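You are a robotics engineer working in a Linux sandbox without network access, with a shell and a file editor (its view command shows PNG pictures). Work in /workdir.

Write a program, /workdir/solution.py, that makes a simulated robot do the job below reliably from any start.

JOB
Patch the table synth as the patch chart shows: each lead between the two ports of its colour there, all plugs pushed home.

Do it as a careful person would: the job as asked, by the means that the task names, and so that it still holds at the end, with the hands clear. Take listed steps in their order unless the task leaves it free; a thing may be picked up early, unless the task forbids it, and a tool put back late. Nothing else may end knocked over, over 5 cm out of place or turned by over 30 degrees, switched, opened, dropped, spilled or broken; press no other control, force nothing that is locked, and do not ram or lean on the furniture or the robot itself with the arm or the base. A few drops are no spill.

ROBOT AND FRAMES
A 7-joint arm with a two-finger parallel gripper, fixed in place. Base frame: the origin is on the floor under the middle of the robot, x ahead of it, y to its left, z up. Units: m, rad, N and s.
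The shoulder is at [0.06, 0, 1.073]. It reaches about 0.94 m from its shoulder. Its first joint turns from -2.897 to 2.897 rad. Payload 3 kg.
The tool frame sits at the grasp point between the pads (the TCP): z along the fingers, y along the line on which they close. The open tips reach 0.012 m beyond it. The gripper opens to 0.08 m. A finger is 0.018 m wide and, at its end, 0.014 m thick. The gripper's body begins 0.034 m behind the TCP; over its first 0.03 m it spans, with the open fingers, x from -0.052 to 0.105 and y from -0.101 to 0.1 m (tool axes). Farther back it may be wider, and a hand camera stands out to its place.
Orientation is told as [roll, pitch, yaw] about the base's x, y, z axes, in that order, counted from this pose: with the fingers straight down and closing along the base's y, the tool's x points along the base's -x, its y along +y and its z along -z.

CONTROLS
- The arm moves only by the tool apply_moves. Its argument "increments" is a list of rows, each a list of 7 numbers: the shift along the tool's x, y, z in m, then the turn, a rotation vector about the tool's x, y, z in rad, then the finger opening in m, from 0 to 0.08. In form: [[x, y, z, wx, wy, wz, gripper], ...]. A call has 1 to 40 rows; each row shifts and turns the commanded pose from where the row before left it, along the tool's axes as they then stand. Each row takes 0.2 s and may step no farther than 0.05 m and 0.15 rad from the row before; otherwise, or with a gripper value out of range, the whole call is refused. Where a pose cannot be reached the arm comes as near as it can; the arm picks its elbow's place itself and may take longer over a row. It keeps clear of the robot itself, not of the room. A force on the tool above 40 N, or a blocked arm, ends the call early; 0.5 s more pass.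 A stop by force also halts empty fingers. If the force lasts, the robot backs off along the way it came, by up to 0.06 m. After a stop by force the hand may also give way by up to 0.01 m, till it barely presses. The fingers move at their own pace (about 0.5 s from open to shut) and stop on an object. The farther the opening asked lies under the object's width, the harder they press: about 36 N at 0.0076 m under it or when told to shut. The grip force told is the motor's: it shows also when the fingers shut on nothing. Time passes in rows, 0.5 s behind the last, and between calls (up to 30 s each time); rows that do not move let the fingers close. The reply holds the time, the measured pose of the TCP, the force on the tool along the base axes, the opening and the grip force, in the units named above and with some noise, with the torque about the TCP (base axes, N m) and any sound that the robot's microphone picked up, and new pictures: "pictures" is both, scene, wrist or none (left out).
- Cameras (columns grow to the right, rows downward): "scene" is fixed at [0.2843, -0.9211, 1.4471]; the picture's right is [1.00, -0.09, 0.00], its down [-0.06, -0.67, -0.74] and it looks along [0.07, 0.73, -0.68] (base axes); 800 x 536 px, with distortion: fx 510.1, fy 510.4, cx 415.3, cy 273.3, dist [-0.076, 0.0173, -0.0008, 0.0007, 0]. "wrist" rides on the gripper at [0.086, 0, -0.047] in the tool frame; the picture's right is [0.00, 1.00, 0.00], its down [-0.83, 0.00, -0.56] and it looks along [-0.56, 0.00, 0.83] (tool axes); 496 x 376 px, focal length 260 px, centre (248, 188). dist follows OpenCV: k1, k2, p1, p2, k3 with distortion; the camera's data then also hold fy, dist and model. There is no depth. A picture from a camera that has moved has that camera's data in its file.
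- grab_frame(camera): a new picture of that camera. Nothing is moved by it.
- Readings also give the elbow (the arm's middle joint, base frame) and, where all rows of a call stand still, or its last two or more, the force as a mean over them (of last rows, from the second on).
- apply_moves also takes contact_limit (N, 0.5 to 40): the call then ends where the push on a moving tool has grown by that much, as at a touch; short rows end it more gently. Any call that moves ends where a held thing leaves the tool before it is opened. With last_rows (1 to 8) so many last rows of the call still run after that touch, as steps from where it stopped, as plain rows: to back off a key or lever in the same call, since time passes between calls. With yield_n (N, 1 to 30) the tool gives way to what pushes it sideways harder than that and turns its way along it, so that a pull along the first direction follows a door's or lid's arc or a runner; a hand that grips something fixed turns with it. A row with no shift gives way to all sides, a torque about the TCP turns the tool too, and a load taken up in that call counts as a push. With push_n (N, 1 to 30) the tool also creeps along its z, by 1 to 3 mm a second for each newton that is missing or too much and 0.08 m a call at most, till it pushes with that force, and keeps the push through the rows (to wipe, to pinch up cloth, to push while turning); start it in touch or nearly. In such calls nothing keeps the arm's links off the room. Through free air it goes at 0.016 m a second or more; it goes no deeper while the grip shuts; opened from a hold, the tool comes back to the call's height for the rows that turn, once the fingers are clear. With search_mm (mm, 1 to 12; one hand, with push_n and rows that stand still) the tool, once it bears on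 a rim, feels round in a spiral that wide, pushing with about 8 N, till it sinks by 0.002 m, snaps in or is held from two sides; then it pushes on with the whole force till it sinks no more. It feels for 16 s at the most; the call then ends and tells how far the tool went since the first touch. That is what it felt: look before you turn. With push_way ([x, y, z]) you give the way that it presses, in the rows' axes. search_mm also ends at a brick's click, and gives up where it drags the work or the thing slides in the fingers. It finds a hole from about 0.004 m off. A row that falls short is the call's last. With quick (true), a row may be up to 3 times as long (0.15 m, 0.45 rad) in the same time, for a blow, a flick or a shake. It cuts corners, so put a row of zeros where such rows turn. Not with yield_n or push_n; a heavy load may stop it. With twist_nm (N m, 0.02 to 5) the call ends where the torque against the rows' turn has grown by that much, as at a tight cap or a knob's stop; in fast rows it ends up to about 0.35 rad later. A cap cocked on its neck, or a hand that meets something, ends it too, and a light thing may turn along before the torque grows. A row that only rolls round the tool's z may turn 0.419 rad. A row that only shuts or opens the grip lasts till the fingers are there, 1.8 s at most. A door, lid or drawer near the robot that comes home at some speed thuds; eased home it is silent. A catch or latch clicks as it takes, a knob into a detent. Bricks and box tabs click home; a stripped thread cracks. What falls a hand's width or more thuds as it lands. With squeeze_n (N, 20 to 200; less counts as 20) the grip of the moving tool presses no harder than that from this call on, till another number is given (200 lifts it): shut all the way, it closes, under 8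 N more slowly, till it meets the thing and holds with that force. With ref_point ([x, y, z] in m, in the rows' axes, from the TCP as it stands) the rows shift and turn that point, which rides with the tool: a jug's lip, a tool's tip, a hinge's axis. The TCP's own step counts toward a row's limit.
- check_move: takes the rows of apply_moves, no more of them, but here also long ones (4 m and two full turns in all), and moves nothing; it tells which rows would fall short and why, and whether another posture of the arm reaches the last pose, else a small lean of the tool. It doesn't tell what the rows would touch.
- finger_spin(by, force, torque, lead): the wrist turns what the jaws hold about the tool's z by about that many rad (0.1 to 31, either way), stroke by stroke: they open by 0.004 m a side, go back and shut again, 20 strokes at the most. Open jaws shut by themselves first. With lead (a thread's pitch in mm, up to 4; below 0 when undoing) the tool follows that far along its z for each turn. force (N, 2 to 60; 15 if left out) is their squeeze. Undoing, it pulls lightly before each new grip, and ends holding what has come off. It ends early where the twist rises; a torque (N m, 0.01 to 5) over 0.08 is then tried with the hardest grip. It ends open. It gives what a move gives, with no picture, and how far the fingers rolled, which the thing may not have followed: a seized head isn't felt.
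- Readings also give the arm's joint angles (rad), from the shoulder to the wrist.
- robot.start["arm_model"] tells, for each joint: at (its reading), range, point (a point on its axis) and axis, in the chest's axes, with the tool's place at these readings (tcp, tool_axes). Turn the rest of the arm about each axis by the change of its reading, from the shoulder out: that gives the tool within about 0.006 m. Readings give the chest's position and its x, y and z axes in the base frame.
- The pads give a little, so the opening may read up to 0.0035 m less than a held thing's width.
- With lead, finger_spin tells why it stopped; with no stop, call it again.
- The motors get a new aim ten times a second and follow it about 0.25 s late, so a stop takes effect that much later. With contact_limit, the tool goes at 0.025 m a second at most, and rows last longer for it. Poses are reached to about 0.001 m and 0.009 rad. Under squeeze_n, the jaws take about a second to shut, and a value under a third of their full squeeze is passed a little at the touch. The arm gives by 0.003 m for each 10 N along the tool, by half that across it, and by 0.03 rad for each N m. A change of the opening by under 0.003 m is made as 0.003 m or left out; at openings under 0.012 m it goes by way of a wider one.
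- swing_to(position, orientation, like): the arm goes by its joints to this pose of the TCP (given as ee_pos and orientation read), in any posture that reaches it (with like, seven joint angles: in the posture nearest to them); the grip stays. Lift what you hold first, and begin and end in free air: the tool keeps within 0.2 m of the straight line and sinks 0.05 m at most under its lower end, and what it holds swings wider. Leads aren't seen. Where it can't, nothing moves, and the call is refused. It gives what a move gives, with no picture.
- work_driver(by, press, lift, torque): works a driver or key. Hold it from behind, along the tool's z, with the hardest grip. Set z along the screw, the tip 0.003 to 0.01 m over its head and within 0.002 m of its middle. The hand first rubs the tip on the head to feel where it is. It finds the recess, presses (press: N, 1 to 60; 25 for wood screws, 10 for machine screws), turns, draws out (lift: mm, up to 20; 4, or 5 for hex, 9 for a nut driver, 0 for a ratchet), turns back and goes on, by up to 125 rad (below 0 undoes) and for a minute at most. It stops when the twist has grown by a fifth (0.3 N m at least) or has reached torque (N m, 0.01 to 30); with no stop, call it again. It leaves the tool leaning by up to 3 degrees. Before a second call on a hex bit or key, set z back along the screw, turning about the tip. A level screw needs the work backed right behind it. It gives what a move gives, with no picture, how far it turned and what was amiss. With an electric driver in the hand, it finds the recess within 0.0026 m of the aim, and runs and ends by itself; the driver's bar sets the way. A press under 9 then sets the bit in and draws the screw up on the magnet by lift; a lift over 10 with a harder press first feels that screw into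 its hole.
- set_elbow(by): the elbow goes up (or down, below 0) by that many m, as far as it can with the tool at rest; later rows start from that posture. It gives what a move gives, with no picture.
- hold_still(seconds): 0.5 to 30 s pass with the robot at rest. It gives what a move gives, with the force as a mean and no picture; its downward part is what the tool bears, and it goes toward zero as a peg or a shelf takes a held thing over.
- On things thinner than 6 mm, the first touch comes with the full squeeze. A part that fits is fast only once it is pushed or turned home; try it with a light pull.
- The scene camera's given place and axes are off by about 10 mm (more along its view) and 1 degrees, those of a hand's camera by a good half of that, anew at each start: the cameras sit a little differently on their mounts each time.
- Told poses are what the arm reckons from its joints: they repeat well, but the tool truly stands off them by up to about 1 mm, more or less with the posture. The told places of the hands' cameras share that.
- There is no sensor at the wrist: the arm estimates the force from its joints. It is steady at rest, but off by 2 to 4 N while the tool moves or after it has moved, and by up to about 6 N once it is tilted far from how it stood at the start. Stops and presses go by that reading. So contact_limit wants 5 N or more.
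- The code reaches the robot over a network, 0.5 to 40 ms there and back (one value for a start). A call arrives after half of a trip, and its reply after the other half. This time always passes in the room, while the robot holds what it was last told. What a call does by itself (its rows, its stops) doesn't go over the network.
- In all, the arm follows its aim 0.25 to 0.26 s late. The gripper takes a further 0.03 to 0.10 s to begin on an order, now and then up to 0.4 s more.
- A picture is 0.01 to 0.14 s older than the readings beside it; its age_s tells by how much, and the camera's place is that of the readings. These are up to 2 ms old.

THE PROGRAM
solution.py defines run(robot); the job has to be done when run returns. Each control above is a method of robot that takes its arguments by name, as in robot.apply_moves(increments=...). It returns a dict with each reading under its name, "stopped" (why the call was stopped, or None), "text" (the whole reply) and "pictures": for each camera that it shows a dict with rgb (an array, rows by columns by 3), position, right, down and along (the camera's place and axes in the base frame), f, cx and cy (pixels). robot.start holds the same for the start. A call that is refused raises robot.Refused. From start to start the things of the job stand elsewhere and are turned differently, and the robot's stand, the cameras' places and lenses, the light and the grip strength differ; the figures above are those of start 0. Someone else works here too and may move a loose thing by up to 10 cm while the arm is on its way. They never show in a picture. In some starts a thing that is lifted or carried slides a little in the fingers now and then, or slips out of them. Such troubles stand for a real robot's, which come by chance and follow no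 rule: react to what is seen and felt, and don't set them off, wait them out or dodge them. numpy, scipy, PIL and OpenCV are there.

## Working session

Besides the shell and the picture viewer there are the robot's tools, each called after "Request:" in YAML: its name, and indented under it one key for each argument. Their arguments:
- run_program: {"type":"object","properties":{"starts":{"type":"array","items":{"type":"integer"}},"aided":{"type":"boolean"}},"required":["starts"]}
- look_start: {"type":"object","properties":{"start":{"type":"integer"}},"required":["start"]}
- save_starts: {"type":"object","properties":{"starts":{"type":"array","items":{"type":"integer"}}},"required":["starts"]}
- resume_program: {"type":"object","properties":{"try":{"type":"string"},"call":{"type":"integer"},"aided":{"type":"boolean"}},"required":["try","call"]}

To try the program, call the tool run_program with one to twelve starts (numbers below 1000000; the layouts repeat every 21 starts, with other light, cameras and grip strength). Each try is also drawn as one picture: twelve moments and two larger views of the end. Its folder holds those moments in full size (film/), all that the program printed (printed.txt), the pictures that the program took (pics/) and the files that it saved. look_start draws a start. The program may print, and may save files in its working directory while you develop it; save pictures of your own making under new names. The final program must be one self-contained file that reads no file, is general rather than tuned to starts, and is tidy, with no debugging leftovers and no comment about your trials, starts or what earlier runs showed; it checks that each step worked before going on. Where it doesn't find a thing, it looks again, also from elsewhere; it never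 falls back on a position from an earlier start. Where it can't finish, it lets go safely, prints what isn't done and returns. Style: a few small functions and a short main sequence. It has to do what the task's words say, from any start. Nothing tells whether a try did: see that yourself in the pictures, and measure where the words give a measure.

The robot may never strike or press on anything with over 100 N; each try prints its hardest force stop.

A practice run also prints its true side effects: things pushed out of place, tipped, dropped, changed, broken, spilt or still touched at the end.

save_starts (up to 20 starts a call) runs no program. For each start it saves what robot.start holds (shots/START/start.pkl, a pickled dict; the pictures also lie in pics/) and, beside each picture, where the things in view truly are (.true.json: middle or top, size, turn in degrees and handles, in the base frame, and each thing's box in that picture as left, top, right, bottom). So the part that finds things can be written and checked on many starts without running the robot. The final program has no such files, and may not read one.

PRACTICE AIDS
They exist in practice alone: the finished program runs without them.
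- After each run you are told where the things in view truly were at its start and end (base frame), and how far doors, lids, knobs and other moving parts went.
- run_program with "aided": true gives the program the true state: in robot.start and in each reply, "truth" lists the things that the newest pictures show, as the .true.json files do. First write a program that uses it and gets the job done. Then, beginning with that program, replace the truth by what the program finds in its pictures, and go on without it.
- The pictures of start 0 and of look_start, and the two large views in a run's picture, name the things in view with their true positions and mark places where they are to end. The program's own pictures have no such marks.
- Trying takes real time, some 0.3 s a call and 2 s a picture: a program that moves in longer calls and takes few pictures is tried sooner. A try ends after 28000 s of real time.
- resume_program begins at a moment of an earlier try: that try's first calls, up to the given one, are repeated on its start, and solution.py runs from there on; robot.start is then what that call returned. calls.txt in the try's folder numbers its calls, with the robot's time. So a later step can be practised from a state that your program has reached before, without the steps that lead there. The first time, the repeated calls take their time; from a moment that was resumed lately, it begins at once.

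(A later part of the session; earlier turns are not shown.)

```bash
cd /workdir && wc -l src/*.py && cat src/a_geo.py src/d_arm.py
```

```text
  140 src/a_geo.py
  192 src/b_see.py
   92 src/c_plug.py
   98 src/d_arm.py
  421 src/e_job.py
   65 src/z_dbg.py
 1008 total
"""Patches the table synth as its chart shows.

Each plug is picked off the table, turned upright in the fingers against the synth's end wall and pushed
into its port till it snaps. A pose is [x, y, z, roll, pitch, yaw]; the panel's x points away from the
robot, its y to the left.
"""
from itertools import product

import cv2
import numpy as np
from scipy.optimize import least_squares
from scipy.spatial.transform import Rotation

UP = np.array([0.0, 0.0, 1.0])
RANDOM = np.random.default_rng(0)

PORTS = list(product(range(6), range(3)))                     # column from the left, row from the back
GRID = np.array([[1 - row, 2.5 - column, 0] for column, row in PORTS])
PORT_PITCH, SYNTH_HEIGHT, END_WALL = 0.048, 0.045, 0.160
CHART_PITCH, CHART_RISE, CHART_LEAN = 0.045, 0.1545, np.radians(60)
BARREL_RADIUS, PIN_RADIUS, PIN_LENGTH, MIDDLE_TO_TIP = 0.007, 0.00315, 0.030, 0.047
HUES = {"red": (-3, 22), "orange": (-54, 16), "yellow": (-86, 13),
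        "green": (-140, 32), "blue": (127, 28), "purple": (60, 28)}      # middle and half width, degrees
BACK, CREEP = 0.007, 0.0057                                   # grasp behind the barrel's middle; its creep when turned
LAID_OUT = 0.245                                              # from a lead's first port to where its other plug is laid
SHOULDER, WRIST_MIDDLE = np.array([0.06, 0, 1.073]), 0.78     # the wrist turns 2.86 rad either way from its middle
OPEN, EASED, SHUT = 0.08, 0.023, 0.0                          # finger openings


class Trouble(Exception):
    """A step did not work out."""


# ---------------------------------------------------------------- geometry

class Frame:
    def __init__(self, origin, axes):
        self.origin, self.axes = np.asarray(origin, float), axes
        self.yaw = np.arctan2(axes[1, 0], axes[0, 0])

    def out(self, local):
        return self.origin + np.asarray(local) @ self.axes.T

    def into(self, world):
        return (np.asarray(world) - self.origin) @ self.axes


def turn(vector):
    return Rotation.from_rotvec(vector).as_matrix()


def level(origin, yaw=0.0):
    return Frame(origin, turn(yaw * UP))


def tool(pose):
    return Frame(pose[:3], Rotation.from_euler("xyz", pose[3:]).as_matrix() * [-1, 1, -1])


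def placing(local, point, yaw, pitch=0.0, roll=0.0):
    """The pose that brings a point of the tool frame to a point of the room, in the wrist's range of yaw."""
    middle = bearing(point - SHOULDER) + WRIST_MIDDLE
    angles = [roll, pitch, middle + wrap(yaw - middle)]
    return np.r_[point - tool(np.r_[0, 0, 0, angles]).out(local), angles]


def looking(point, distance, yaw, pitch):
    """The pose from which the hand camera shows a point clear of the fingers."""
    seen = np.array([0.086, 0, -0.047]) + distance * np.array([-0.5, 0, 0.866])
    return within_reach(placing(seen, point, easy_yaw(yaw, point), pitch))


def easy_yaw(yaw, point):
    """The nearest yaw that keeps the wrist well off its stops at this point."""
    middle = bearing(point - SHOULDER) + WRIST_MIDDLE
    return middle + np.clip(wrap(yaw - middle), -2.2, 2.2)


def stretch(pose):
    """How far the wrist is from the shoulder; the arm manages 0.21 to 0.72 m."""
    x, y, z = tool(pose).into(SHOULDER)
    return np.hypot(np.hypot(x, y) - 0.088, z + 0.207)


def within_reach(pose):
    """The pose, shifted toward or away from the robot till it is easy to reach."""
    away = np.r_[heading(bearing(pose[:3] - SHOULDER)), 0, 0, 0]
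    shifted = (pose + shift * away for shift in sorted(np.arange(-20, 13) * 0.01, key=abs))
    return next((pose for pose in shifted if 0.245 < stretch(pose) < 0.69), pose)


def hanging(point, yaw):
    """A pose that dangles a lead from a point; the fingers lean outward where that is far."""
    lean = 0.6 * ramp(stretch(np.r_[point, 0, 0, yaw]), 0.62, 0.76)
    aside = bearing(point - SHOULDER) - yaw
    return within_reach(placing(np.zeros(3), point, easy_yaw(yaw, point), -lean * np.cos(aside), lean * np.sin(aside)))


def raised(pose, by):
    return pose + np.r_[by * UP, 0, 0, 0]


def heading(azimuth, rise=0.0):
    return np.stack([np.cos(azimuth) * np.cos(rise), np.sin(azimuth) * np.cos(rise), np.sin(rise) + 0 * azimuth], -1)


def bearing(vector):
    return np.arctan2(vector[1], vector[0])


def wrap(angle):
    return (angle + np.pi) % (2 * np.pi) - np.pi


def length(vectors):
    return np.linalg.norm(vectors, axis=-1)


def ramp(x, low, high):
    return np.clip((x - low) / (high - low), 0, 1)


def both(*values):
    return np.r_[values, -np.array(values)]


def lattice(frame, half, step):
    u, v = (np.arange(-round(h / step), round(h / step) + 1) * step for h in half)
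    return frame.out(np.stack([*np.meshgrid(u, v, indexing="ij"), np.zeros((len(u), len(v)))], -1))


def climb(score, start, spread, rounds=12, tries=60):
    """Maximises score, which rates many rows of parameters at once, by shrinking random steps."""
    best = np.array(start, float)
    for k in range(rounds):
        near = best + RANDOM.normal(size=(tries, len(best))) * spread * 0.8 ** k * (np.arange(tries) > 0)[:, None]
        best = near[np.argsort(-score(near))[:5]].mean(0)
    return float(score(best[None])[0]), best


# ---------------------------------------------------------------- the arm

class Arm:
    def __init__(self, robot):
        self.robot, self.opening, self.mount = robot, OPEN, np.zeros(6)
        self.note(robot.start)

    def note(self, reading):
        self.reading = reading
        self.pose = placing(np.zeros(3), np.array(reading["ee_pos"]), *reading["orientation"][::-1])
        if reading is not self.robot.start:
            self.pose[5] = self.yaw + wrap(self.pose[5] - self.yaw)
        self.yaw = self.pose[5]
        return reading

    def rows(self, poses, step, swing=0.13):
        rows, last = [], self.pose
        for pose in poses:
            count = int(max(length((pose - last)[:3]) / step, abs(pose - last)[3:].sum() / swing)) + 1
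            frames = [tool(last + (pose - last) * k / count) for k in range(count + 1)]
            rows += [[*a.into(b.origin), *Rotation.from_matrix(a.axes.T @ b.axes).as_rotvec()] for a, b in zip(frames, frames[1:])]
            last = pose
        return rows

    def send(self, rows, **options):
        """Runs rows of six numbers; tells whether they ran to their end."""
        for first in range(0, len(rows), 40):
            increments = [[*map(float, row), self.opening] for row in rows[first:first + 40]]
            self.yaw -= sum(row[5] for row in increments)
            if self.note(self.robot.apply_moves(increments=increments, **options))["stopped"]:
                return False
        return True

    def go(self, *poses, step=0.04, **options):
        return self.send(self.rows(poses, step) + [[0] * 6], **options)

    def arrived(self, pose, slack):
        return length((pose - self.pose)[:3]) < slack and abs(pose - self.pose)[3:].max() < 20 * slack

    def settle(self, pose):
        for _ in range(3):
            if not self.arrived(pose, 0.0006):
                self.go(pose)
        if not self.arrived(pose, 0.004):
            raise Trouble("the arm falls short of a pose")

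    def unwind(self):
        """Undoes a twist of the upper arm against the shoulder, high up where the two turn about one axis."""
        joints, facing = list(self.reading["joint angles"]), bearing(self.pose[:3] - SHOULDER)
        if abs(joints[2]) > 1.3:
            pose = np.r_[SHOULDER + 0.56 * heading(facing) + 0.08 * UP, 0, 0, facing + WRIST_MIDDLE]
            self.go(within_reach(np.r_[self.pose[:2], pose[2:]]), pose)
            joints = self.reading["joint angles"]
            self.note(self.robot.swing_to(position=self.reading["ee_pos"], orientation=self.reading["orientation"],
                                          like=[float(facing), 0, 0, joints[3], 0, joints[5], -WRIST_MIDDLE]))

    def rise(self, by, step=0.02, **options):
        return self.go(raised(self.pose, by), step=step, **options)

    def feel(self, pose, force=6):
        """Goes slowly to the pose; tells whether it got there without a touch."""
        return self.go(pose, step=0.005, contact_limit=force)

    def reaches(self, *poses):
        rows = [[*map(float, row), self.opening] for row in self.rows(poses, 0.3, 0.8)]
        return "would fall short" not in self.robot.check_move(increments=rows)

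    def grip(self, opening, **options):
        self.opening = opening
        self.send([[0] * 6] * 5, **options)

    def holds_plug(self):
        return self.opening == SHUT and 0.0108 < self.reading["gripper_width"] < 0.0152

    def look(self):
        return View(self.robot.grab_frame(camera="wrist")["pictures"]["wrist"], self.mount)


def shell(low, high, spacing):
    """Points on the faces of a box."""
    points = np.array(list(product(*(np.linspace(a, b, int((b - a) / spacing) + 2) for a, b in zip(low, high)))))
    return points[((points == low) | (points == high)).any(1)]


HAND = np.vstack([shell([-0.032, -0.103, -0.13], [0.032, 0.103, -0.034], 0.01),      # body
                  shell([-0.052, -0.03, -0.085], [-0.032, 0.03, -0.042], 0.01),      # connector
                  shell([0.032, -0.018, -0.09], [0.11, 0.018, -0.043], 0.01),        # camera
                  shell([0.11, -0.018, -0.09], [0.124, 0.018, -0.055], 0.01),
                  shell([-0.055, -0.055, -0.3], [0.055, 0.055, -0.13], 0.03)])       # wrist
FINGER = shell([-0.009, 0, -0.034], [0.009, 0.014, 0.012], 0.007)
FINGER[:, 1] *= 1 + 0.85 * ramp(FINGER[:, 2], 0.006, -0.034)


def fingers(opening):
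    one = FINGER + [0, opening / 2, 0]
    return np.vstack([one, one * [1, -1, 1]])
```

```bash
cd /workdir && cat src/e_job.py
```

```text
# ---------------------------------------------------------------- the job

class Job:
    def __init__(self, robot):
        self.arm = Arm(robot)
        self.panel = self.chart = self.white = None
        self.patch = {}           # colour: its two ports
        self.seated = []          # the ports that hold their plugs
        self.loose = {}           # colour: its loose plugs as last seen
        self.lanes = None         # where on the table plugs lay at first, in the panel's frame
        self.missed = []          # poses in which a grasp failed

    @property
    def table(self):
        return self.panel.origin[2] - SYNTH_HEIGHT

    def hole(self, port):
        return self.panel.out(GRID[PORTS.index(port)] * PORT_PITCH)

    # ---- keeping clear

    def distance(self, points):
        """How far points are from the synth, its knobs, the seated plugs and the chart."""
        boxes = [(self.panel, [-0.07, -END_WALL, -0.1], [0.13, END_WALL, 0]),
                 (self.panel, [0.099, -0.133, 0], [0.123, 0.133, 0.014]),
                 (self.chart, [-0.01, -0.22, -0.15], [0.31, 0.22, 0.004])]
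        boxes += [(level(self.hole(port)), [-0.007, -0.007, 0], [0.007, 0.007, 0.047]) for port in self.seated]
        gaps = [np.maximum(low - local, local - high).max(-1) for frame, low, high in boxes for local in [frame.into(points)]]
        return np.min(gaps, 0)

    def clearance(self, pose, opening):
        """The room round the hand; the fingers may come a little closer than its other parts."""
        hand, tips = tool(pose).out(HAND), tool(pose).out(fingers(opening))
        return min(self.distance(hand).min(), hand[:, 2].min() - self.table, self.distance(tips).min() + 0.003)

    def route(self, goal):
        """Poses that lead up, across and down to the goal, as low as is safe."""
        start, lowest = self.arm.pose, 0.165 if self.arm.opening == SHUT else 0.2
        for height in self.table + lowest + np.array([0, 0.05, 0.1, 0.17]):
            ends = [raised(pose, max(height - pose[2], 0)) for pose in (start, goal)]
            across = [within_reach(pose) for pose in np.linspace(*ends, int(length((goal - start)[:2]) / 0.1) + 2)]
            if self.chart is None or all(self.clearance(pose, OPEN) > 0.015 for pose in np.linspace(across[:-1], across[1:], 4)[1:-1].reshape(-1, 6)):
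                break
        return across + [goal]

    def travel(self, goal):
        if not self.arm.go(*self.route(goal), step=0.025 if self.arm.opening == SHUT else 0.045):
            raise Trouble("the arm was stopped on its way")
        if not self.arm.arrived(goal, 0.02):
            raise Trouble("the arm falls short of a pose")

    # ---- looking

    def find_synth(self):
        """Finds the panel, and measures the hand camera's mounting error on its rings."""
        arm, free = self.arm, len(PORTS) - len(self.seated)
        arm.go(within_reach(np.r_[arm.pose[:2], 1.12, 0, 0, arm.pose[5]]))
        for radius, angle in product((0.47, 0.56, 0.4), np.radians([10, 45, -25, 75, -55])):
            arm.go(looking(heading(angle) * radius + 0.775 * UP, 0.45, angle, 0.5))
            view = arm.look()
            grid = find_port_grid(view, 0.775, 0.75 * free)
            if grid:
                break
        else:
            raise Trouble("the synth is not in sight")
        slack = np.r_[[0.1] * 4, [0.03] * 3, [0.04] * 3]
        shots = [(view.picture, ring_pixels(view, grid, 0.006))]
        self.panel, arm.mount = fit_panel(shots, level(grid.origin, grid.yaw), arm.mount, slack)
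        for yaw, pitch in ((-1.3, 0.2), (0, 0), (1.4, 0.5)):
            arm.go(looking(self.panel.origin, 0.24, self.panel.yaw + yaw, pitch))
            view = arm.look()
            shots.append((view.picture, ring_pixels(view, self.panel, 0.02)))
            self.panel, arm.mount = fit_panel(shots, self.panel, arm.mount, slack)
        if min(len(rings) for _, rings in shots) < 0.5 * free:
            raise Trouble("the ports do not show clearly")
        self.white = paper_white(view, self.panel)

    def read_chart(self):
        target, yaw = self.panel.out([0.3, 0, 0.09]), self.panel.yaw
        for distance, aside in ((0.4, 0), (0.34, 0), (0.38, 0.12), (0.38, -0.12), (0.3, 0)):
            self.arm.go(looking(target + self.panel.axes[:, 1] * aside, distance, yaw, -0.1))
            view = self.arm.look()
            fit, chart = find_chart(view, self.panel)
            patch = read_patch(view, chart)
            if fit > 0.4 and patch == self.patch and all(len(ports) == 2 for ports in patch.values()):
                self.chart = chart
                return
            if fit > 0.3:
                target, yaw, self.patch = chart.out([CHART_RISE, 0, 0]), chart.yaw, patch
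        raise Trouble("the chart cannot be read")

    def check_panel(self, view):
        """Updates the panel's place from the rings in view; tells whether there were any."""
        rings = ring_pixels(view, self.panel, 0.005)
        if rings:
            slack = np.r_[0.01, 0.01, 0, 0.003, np.zeros(6)]
            self.panel, _ = fit_panel([(view.picture, rings)], self.panel, self.arm.mount, slack)
        return bool(rings)

    def outward(self, side):
        return self.panel.yaw + side * np.pi / 2

    def survey(self, spot, yaw, distance=0.3):
        """Two views of a place on the table."""
        views = []
        for aside in (-0.06, 0.06):
            self.travel(looking(np.r_[spot[:2], self.table] + aside * heading(yaw + np.pi / 2), distance, yaw, 0.55))
            views.append(self.arm.look())
        return views

    def sights(self, colour, views):
        return [(view, likeness(view.rgb, self.white, colour)) for view in views]

    def loose_plugs(self, colour, views):
        seated = [self.hole(port) + 0.017 * UP for port in self.seated]
        found = [(score, plug) for score, plug in find_plugs(self.sights(colour, views), self.table)
                 if self.distance(plug[:3]) > 0 and all(length(plug[:3] - place) > 0.02 for place in seated)]
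        return [(score, plug) for score, plug in found[:len(self.free_ports(colour))] if score > 0.75 * found[0][0]]

    def find_leads(self, colours):
        """Looks at the table on both sides of the synth and notes where these leads' loose plugs lie."""
        self.arm.opening, found = OPEN, {colour: [] for colour in colours}
        for side in (1, -1):
            views = self.survey(self.panel.out([0.03, side * 0.26, 0]), self.outward(side), 0.36)
            for colour in colours:
                found[colour] = max(found[colour], self.loose_plugs(colour, views), key=lambda fits: sum(score - 0.4 for score, _ in fits))
        self.loose.update({colour: [plug for _, plug in found[colour]] for colour in colours})

    def free_ports(self, colour):
        return [port for port in self.patch[colour] if port not in self.seated]

    # ---- picking a plug

    def clutter(self, views):
        """A function that tells how much of any lead shows where the fingers would come down."""
        shown = [(view, np.max([likeness(view.rgb, self.white, colour) for colour in self.patch], 0)) for view in views]

        def under(pose, opening):
            tips = np.array(list(product(np.linspace(-0.009, 0.009, 7), both(*opening / 2 + np.linspace(0.001, 0.015, 7)), [0.005])))
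            return np.min([view.sample(like, tool(pose).out(tips)[None]) for view, like in shown], 0).mean()
        return under

    def grasps(self, plug, under):
        """Ways to take a plug, as (cost, pose, opening, held point, pin's way, held point to tip)."""
        way, found = heading(plug[3], plug[4]), []
        for flip, pitch, roll, skew, back in product((0, 1), (0.35, 0.17, 0, -0.17), (0, -0.1, 0.1), (0, -0.25, 0.25, -0.5, 0.5), (BACK, -0.003)):
            opening, point = EASED + 0.018 * abs(skew), plug[:3] - back * way
            pose = placing(np.zeros(3), point, plug[3] + np.pi * (1 - flip) + skew, pitch, roll)
            pose[2] += point[2] - tool(pose).out(fingers(opening))[:, 2].min() - BARREL_RADIUS + 0.0015
            held_way = (way @ tool(pose).axes) * [1, 0, 1]
            dip = np.arctan2(held_way[2], abs(held_way[0]))
            strain = 4 * ramp(abs(pose[5] - easy_yaw(pose[5], point)), 0.35, 0.75) + 2 * ramp(abs(stretch(pose) - 0.475), 0.2, 0.245)
            cost = flip + abs(dip - 0.35) + 4 * abs(roll) + 2.5 * abs(skew) + 60 * abs(back - BACK) + strain
            cost += sum(2 * ramp(length(pose[:3] - other[:3]), 0.02, 0) for other in self.missed)
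            if dip > -0.1:
                found.append((cost, pose, opening, tool(pose).into(point) * [1, 0, 1], held_way / length(held_way), MIDDLE_TO_TIP + back))
        rated = []
        for cost, pose, opening, *held in sorted(found, key=lambda grasp: grasp[0]):
            if len(rated) > 7 and cost > rated[7][0]:
                break
            shifted = [(8 * under(other, opening) + 40 * abs(aside), other) for aside in (0, -0.0025, 0.0025)
                       for other in [pose + np.r_[aside * tool(pose).axes[:, 1], 0, 0, 0]]]
            crowding, pose = min(shifted, key=lambda choice: choice[0])
            room = self.clearance(pose, opening)
            if room > 0.004:
                rated = sorted(rated + [(cost + crowding + ramp(room, 0.014, 0.004), pose, opening, *held)], key=lambda grasp: grasp[0])
        return rated[:8]

    def best_grasp(self, plugs, views):
        """The plug that is easiest to take, and the way to take it."""
        under = self.clutter(views)
        for plug, grasp in sorted(((plug, grasp) for plug in plugs for grasp in self.grasps(plug, under)), key=lambda choice: choice[1][0]):
            if self.arm.reaches(*self.route(grasp[1])):
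                return plug, grasp[1:]
        raise Trouble("there is no room to take a plug")

    def locate(self, colour):
        """The lead's loose plugs and the views that show them: where they were last, else anywhere."""
        for again in (False, True):
            if again or not self.loose[colour]:
                self.find_leads([colour])
            for plug in self.loose[colour][:1]:
                self.arm.opening = OPEN
                views = self.survey(plug[:3], plug[3] + np.pi)
                self.loose[colour] = [plug for _, plug in self.loose_plugs(colour, views)]
                if self.loose[colour]:
                    return self.loose[colour], views
        raise Trouble("no loose plug is in sight")

    def come_down(self, pose):
        """Lowers the open fingers to the pose; tells whether they got there, or onto no more than a cord."""
        self.arm.go(raised(pose, 0.025))
        self.arm.settle(raised(pose, 0.025))
        self.arm.feel(pose, 7)
        return self.arm.pose[2] - pose[2] < 0.005

    def pick(self, colour):
        """Looks closely at a plug and takes it by its barrel; gives how it lies in the tool frame."""
        arm = self.arm
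        aimed, (pose, *_) = self.best_grasp(*self.locate(colour))
        arm.opening = 0.05
        self.travel(within_reach(raised(pose, 0.13) + np.r_[tool(pose).axes[:2, 1] * 0.05, 0, 0, 0, 0]))
        views = [arm.look()]
        arm.go(within_reach(raised(pose, 0.08)))
        views.append(arm.look())
        near = [plug for _, plug in self.loose_plugs(colour, views) if length(plug[:3] - aimed[:3]) < 0.02]
        if not near:
            raise Trouble("a plug is no longer where it was")
        plug, (pose, arm.opening, *held) = self.best_grasp(near, views)
        if not arm.arrived(raised(pose, 0.08), 0.04):
            self.travel(within_reach(raised(pose, 0.08)))
        self.missed.append(pose)
        if not self.come_down(pose):                          # come in from behind, along the cord
            arm.rise(0.015)
            if not self.come_down(pose - np.r_[0.032 * heading(plug[3]), 0, 0, 0]):
                raise Trouble("something lies in the fingers' way")
            arm.feel(np.r_[pose[:2], arm.pose[2] + 0.0005, pose[3:]], 10)
        arm.grip(SHUT, squeeze_n=20)
        arm.rise(0.04, step=0.01)
        if not arm.holds_plug():
            raise Trouble("the fingers missed a plug")
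        self.missed.pop()
        return held

    # ---- turning it upright

    def arc(self, x, side, point, way, reach):
        """Poses that swing the hand over the pin's tip while that rests on an end wall, at this x of the panel."""
        inward, facing = -side * self.panel.axes[:, 1], np.sign(way[0])
        dip = np.arctan2(way[2], abs(way[0]))
        first, spot = max(dip, 0.4), self.panel.out([x, side * END_WALL, -0.012])
        poses = []
        for done in np.linspace(0, 1, 9):
            angle = first + (np.pi / 2 - first) * done
            place = spot - inward * (PIN_RADIUS * np.sin(angle) + reach * np.cos(angle)) + UP * reach * np.sin(angle)
            held = point * [1 - done, 0, 1] - [CREEP * facing * done, 0, 0]
            poses.append(placing(held, place, bearing(-facing * inward), facing * (dip - first) * (1 - done)))
        return [poses[0] - np.r_[0.007 * inward, 0, 0, 0]] + poses

    def stand_up(self, point, way, reach):
        """Turns the held plug in the fingers till it points along them; gives where its tip should then be."""
        arm, here = self.arm, self.panel.into(self.arm.pose[:3])
        side, rated = np.sign(here[1]), []
        for x in np.arange(-0.055, 0.12, 0.007):
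            poses = self.arc(x, side, point, way, reach)
            room = min(self.clearance(pose, 0.014) for pose in poses[:6:2])
            if room > 0.004:
                rated.append((abs(x - here[0]) + 0.1 * ramp(room, 0.014, 0.004), poses))
        if not rated:
            raise Trouble("there is no room to turn a plug")
        poses = min(rated, key=lambda rating: rating[0])[1]
        self.travel(raised(poses[0], 0.03))
        if not arm.feel(poses[0], 8):
            raise Trouble("something is in the way at the synth's wall")
        arm.settle(poses[0])
        arm.go(*poses[1:], step=0.004)
        arm.go(arm.pose + np.r_[side * 0.003 * self.panel.axes[:, 1], 0, 0, 0], raised(arm.pose, 0.03), step=0.01)
        arm.grip(SHUT, squeeze_n=200)
        if not arm.holds_plug():
            raise Trouble("a plug slipped out")
        return np.array([-CREEP * np.sign(way[0]), 0, point[2] + reach])

    # ---- plugging it in

    def measure_tip(self, port, tip, yaw):
        """Finds the pin's tip in the tool frame: its line of sight from pictures, its z from a touch on the panel."""
        arm, shots = self.arm, []

        def hover(height):
            arm.settle(placing(tip, self.hole(port) + height * UP, yaw))
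            shots.append((arm.look(), tool(arm.pose)))
            if not self.check_panel(shots[-1][0]):
                raise Trouble("the ports are not where they were")

        hover(0.03)
        beside = placing(tip + [0, 0.012, 0], self.hole(port), yaw)
        arm.go(raised(beside, 0.014), step=0.01)
        if arm.feel(raised(beside, -0.012)):
            raise Trouble("the plug does not stand in the fingers")
        reach = arm.pose[2] - self.panel.origin[2]
        arm.rise(0.012)
        hover(0.016)
        clearness, y, _, end = find_pin(shots, tip[0])
        eye = shots[-1][1].into(shots[-1][0].camera.origin)
        ray = np.array([tip[0], y, end - 0.0016]) - eye
        found = eye + ray * (reach - eye[2]) / ray[2]
        if not arm.holds_plug() or clearness < 0.15 or abs(found[0] - tip[0]) > 0.013:
            raise Trouble("the plug does not stand in the fingers")
        return found

    def enter(self, port, tip, yaw, pitch):
        """Sets the pin into the port, feeling round it where the first try meets the panel; gives the mouth's pose."""
        arm = self.arm
        for aside in [(0, 0), (0.0025, 0), (-0.0025, 0), (0, 0.002), (0, -0.002), (0.005, 0), (-0.005, 0)]:
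            mouth = placing(tip + [*aside, 0], self.hole(port), yaw, pitch)
            arm.settle(raised(mouth, 0.006))
            arm.rise(-0.024, step=0.004, contact_limit=6)
            if mouth[2] - arm.pose[2] > 0.004:
                return mouth
            arm.rise(0.006)
        raise Trouble("the pin does not find its port")

    def press(self, force, sway=None):
        """Presses down for a second, swaying the hand or else giving way sideways; tells whether it sank."""
        arm, before = self.arm, self.arm.pose[2]
        options = dict(push_n=force, push_way=(-UP @ tool(arm.pose).axes).tolist(), **({} if sway else {"yield_n": 1}))
        if not arm.send([[*np.divide(sway or (0, 0), 5), 0, 0, 0, 0]] * 5, **options):
            raise Trouble("a plug gave way while it was pushed")
        return before - arm.pose[2] > 0.001

    def push_home(self, mouth):
        """Works the pin down its port and pushes till it snaps in."""
        arm = self.arm
        sways = [(0.003, 0), (-0.003, 0), (0, 0.002), (0, -0.002), (0.005, 0), (-0.005, 0)]
        while mouth[2] - arm.pose[2] < 0.015:
            if not self.press(14):
                if not sways:
                    raise Trouble("a plug wedges in its port")
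                self.press(14, sways.pop(0))
        for _ in range(7):
            if "snap" in str(arm.reading.get("heard")):
                break
            self.press(29)
        snapped = "snap" in str(arm.reading.get("heard"))
        arm.rise(0.0003 * arm.reading["force"][2])
        if not snapped and arm.feel(raised(arm.pose, 0.006), 8):
            raise Trouble("a plug does not snap home")

    def plug_in(self, port, tip):
        yaw = easy_yaw(self.arm.pose[5], self.hole(port))
        self.travel(placing(tip, self.hole(port) + 0.03 * UP, yaw))
        found = self.measure_tip(port, tip, yaw)
        self.push_home(self.enter(port, found, yaw, (tip[0] - found[0]) / found[2]))
        self.seated.append(port)
        self.arm.grip(EASED)
        self.arm.rise(0.08)

    # ---- the leads

    def side_of(self, point):
        return np.sign(self.panel.into(point[:3])[1])

    def landing(self, colour, ports, side):
        """A rating, a port and the freest place within its cord's reach to lay a plug of a lead from this side."""
        others = np.array([plug[:3] - heading(plug[3]) * back for other, plugs in self.loose.items() if other != colour
                           for plug in plugs for back in np.arange(-0.05, 0.2, 0.01)] + [np.zeros(3)])
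        rated = []
        for port, to, aside in product(ports, (1, -1), np.linspace(-0.6, 0.6, 19)):
            way, lanes = heading(self.outward(to) + aside), self.lanes[self.lanes[:, 1] * to > 0, 0]
            spot = np.r_[self.hole(port)[:2], self.table] + LAID_OUT * way
            (x, y, _), radius = self.panel.into(spot), length((spot - SHOULDER)[:2])
            room = length(others[:, None] - spot - np.linspace(-0.03, 0.09, 7)[:, None] * way).min()
            faults = [0.1 * abs(x - lanes.mean()), 0.3 * max(radius - 0.66, 0.38 - radius, 0), 0.015 * (to != side),
                      2 * max(lanes.min() + 0.08 - x, x - lanes.max(), 0), 0.5 * max(to * y - END_WALL - 0.16, 0),
                      max(0.11 - self.distance(spot + 0.03 * UP), 0)]
            rated.append((min(room, 0.08) - sum(faults), port, spot))
        return max(rated, key=lambda rating: rating[0])

    def lay_out(self, colour, port, spot):
        """Lifts the lead till it hangs, lets its other plug down and draws that to the spot, tail toward the port."""
        arm, way = self.arm, heading(bearing(spot - self.hole(port)))
        foot, yaw = spot + 0.065 * way, bearing(way)
        height = 0.42 if self.side_of(spot) == self.side_of(arm.pose) else 0.55
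        top = hanging(np.r_[arm.pose[:2], self.table + height], arm.pose[5])
        over = np.linspace(top, hanging(foot + height * UP, yaw), 4)
        over = [hanging(pose[:3], pose[5]) for pose in over]
        down = [hanging(foot + 0.345 * (UP * np.cos(angle) - way * np.sin(angle)), yaw) for angle in np.linspace(0.1, 1, 6)]
        if not (arm.go(*over, hanging(foot + 0.39 * UP, yaw), step=0.03) and arm.go(down[0], step=0.006) and arm.go(*down[1:], step=0.02)):
            raise Trouble("a plug slipped out")
        self.loose[colour] = [np.r_[spot, yaw, 0]]

    def next_lead(self, colours):
        """The lead that is half done, else the one whose second plug would find the most room."""
        def room(colour):
            if len(self.free_ports(colour)) == 1:
                return 1
            return self.landing(colour, self.patch[colour], self.side_of(self.loose[colour][0]))[0] if self.loose[colour] else -1
        return max(colours, key=room)

    def patch_plug(self, colour):
        self.arm.unwind()
        tip = self.stand_up(*self.pick(colour))
        port = self.free_ports(colour)[0]
        if len(self.free_ports(colour)) == 2:
            _, port, spot = self.landing(colour, self.patch[colour], self.side_of(self.arm.pose))
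            self.lay_out(colour, port, spot)
        self.plug_in(port, tip)
        if not self.free_ports(colour):
            self.loose[colour] = []

    def let_go(self, colour):
        """Lays down what the fingers hold, on a free part of the table."""
        arm = self.arm
        if arm.opening == SHUT and arm.reading["gripper_width"] > 0.002 and arm.feel(raised(arm.pose, 0.035), 10):
            ports = [port for port in self.patch[colour] if port in self.seated] or self.patch[colour]
            _, port, spot = self.landing(colour, ports, self.side_of((self.loose[colour] or [arm.pose])[0]))
            way = heading(bearing(spot - self.hole(port)))
            arm.go(*self.route(placing(np.zeros(3), spot - 0.02 * way + 0.08 * UP, easy_yaw(bearing(way), spot))), step=0.025)
            arm.feel(raised(arm.pose, -0.065))
            self.loose[colour] = [np.r_[spot, bearing(way), 0]]
        arm.grip(0.03)
        arm.rise(0.1)


def run(robot):
    job = Job(robot)
    job.find_synth()
    job.read_chart()
    job.find_leads(job.patch)
    job.lanes = job.panel.into([plug[:3] for plugs in job.loose.values() for plug in plugs])
    failures = dict.fromkeys(job.patch, 0)
    while colours := [colour for colour in job.patch if job.free_ports(colour) and failures[colour] < 2]:
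        colour = job.next_lead(colours)
        try:
            job.patch_plug(colour)
        except Trouble as trouble:
            print(f"{colour}: {trouble}")
            failures[colour] += 1
            job.let_go(colour)
    job.travel(looking(job.panel.origin, 0.35, job.panel.yaw, 0.4))
    print("not done:", {colour: job.free_ports(colour) for colour in job.patch if job.free_ports(colour)})
```

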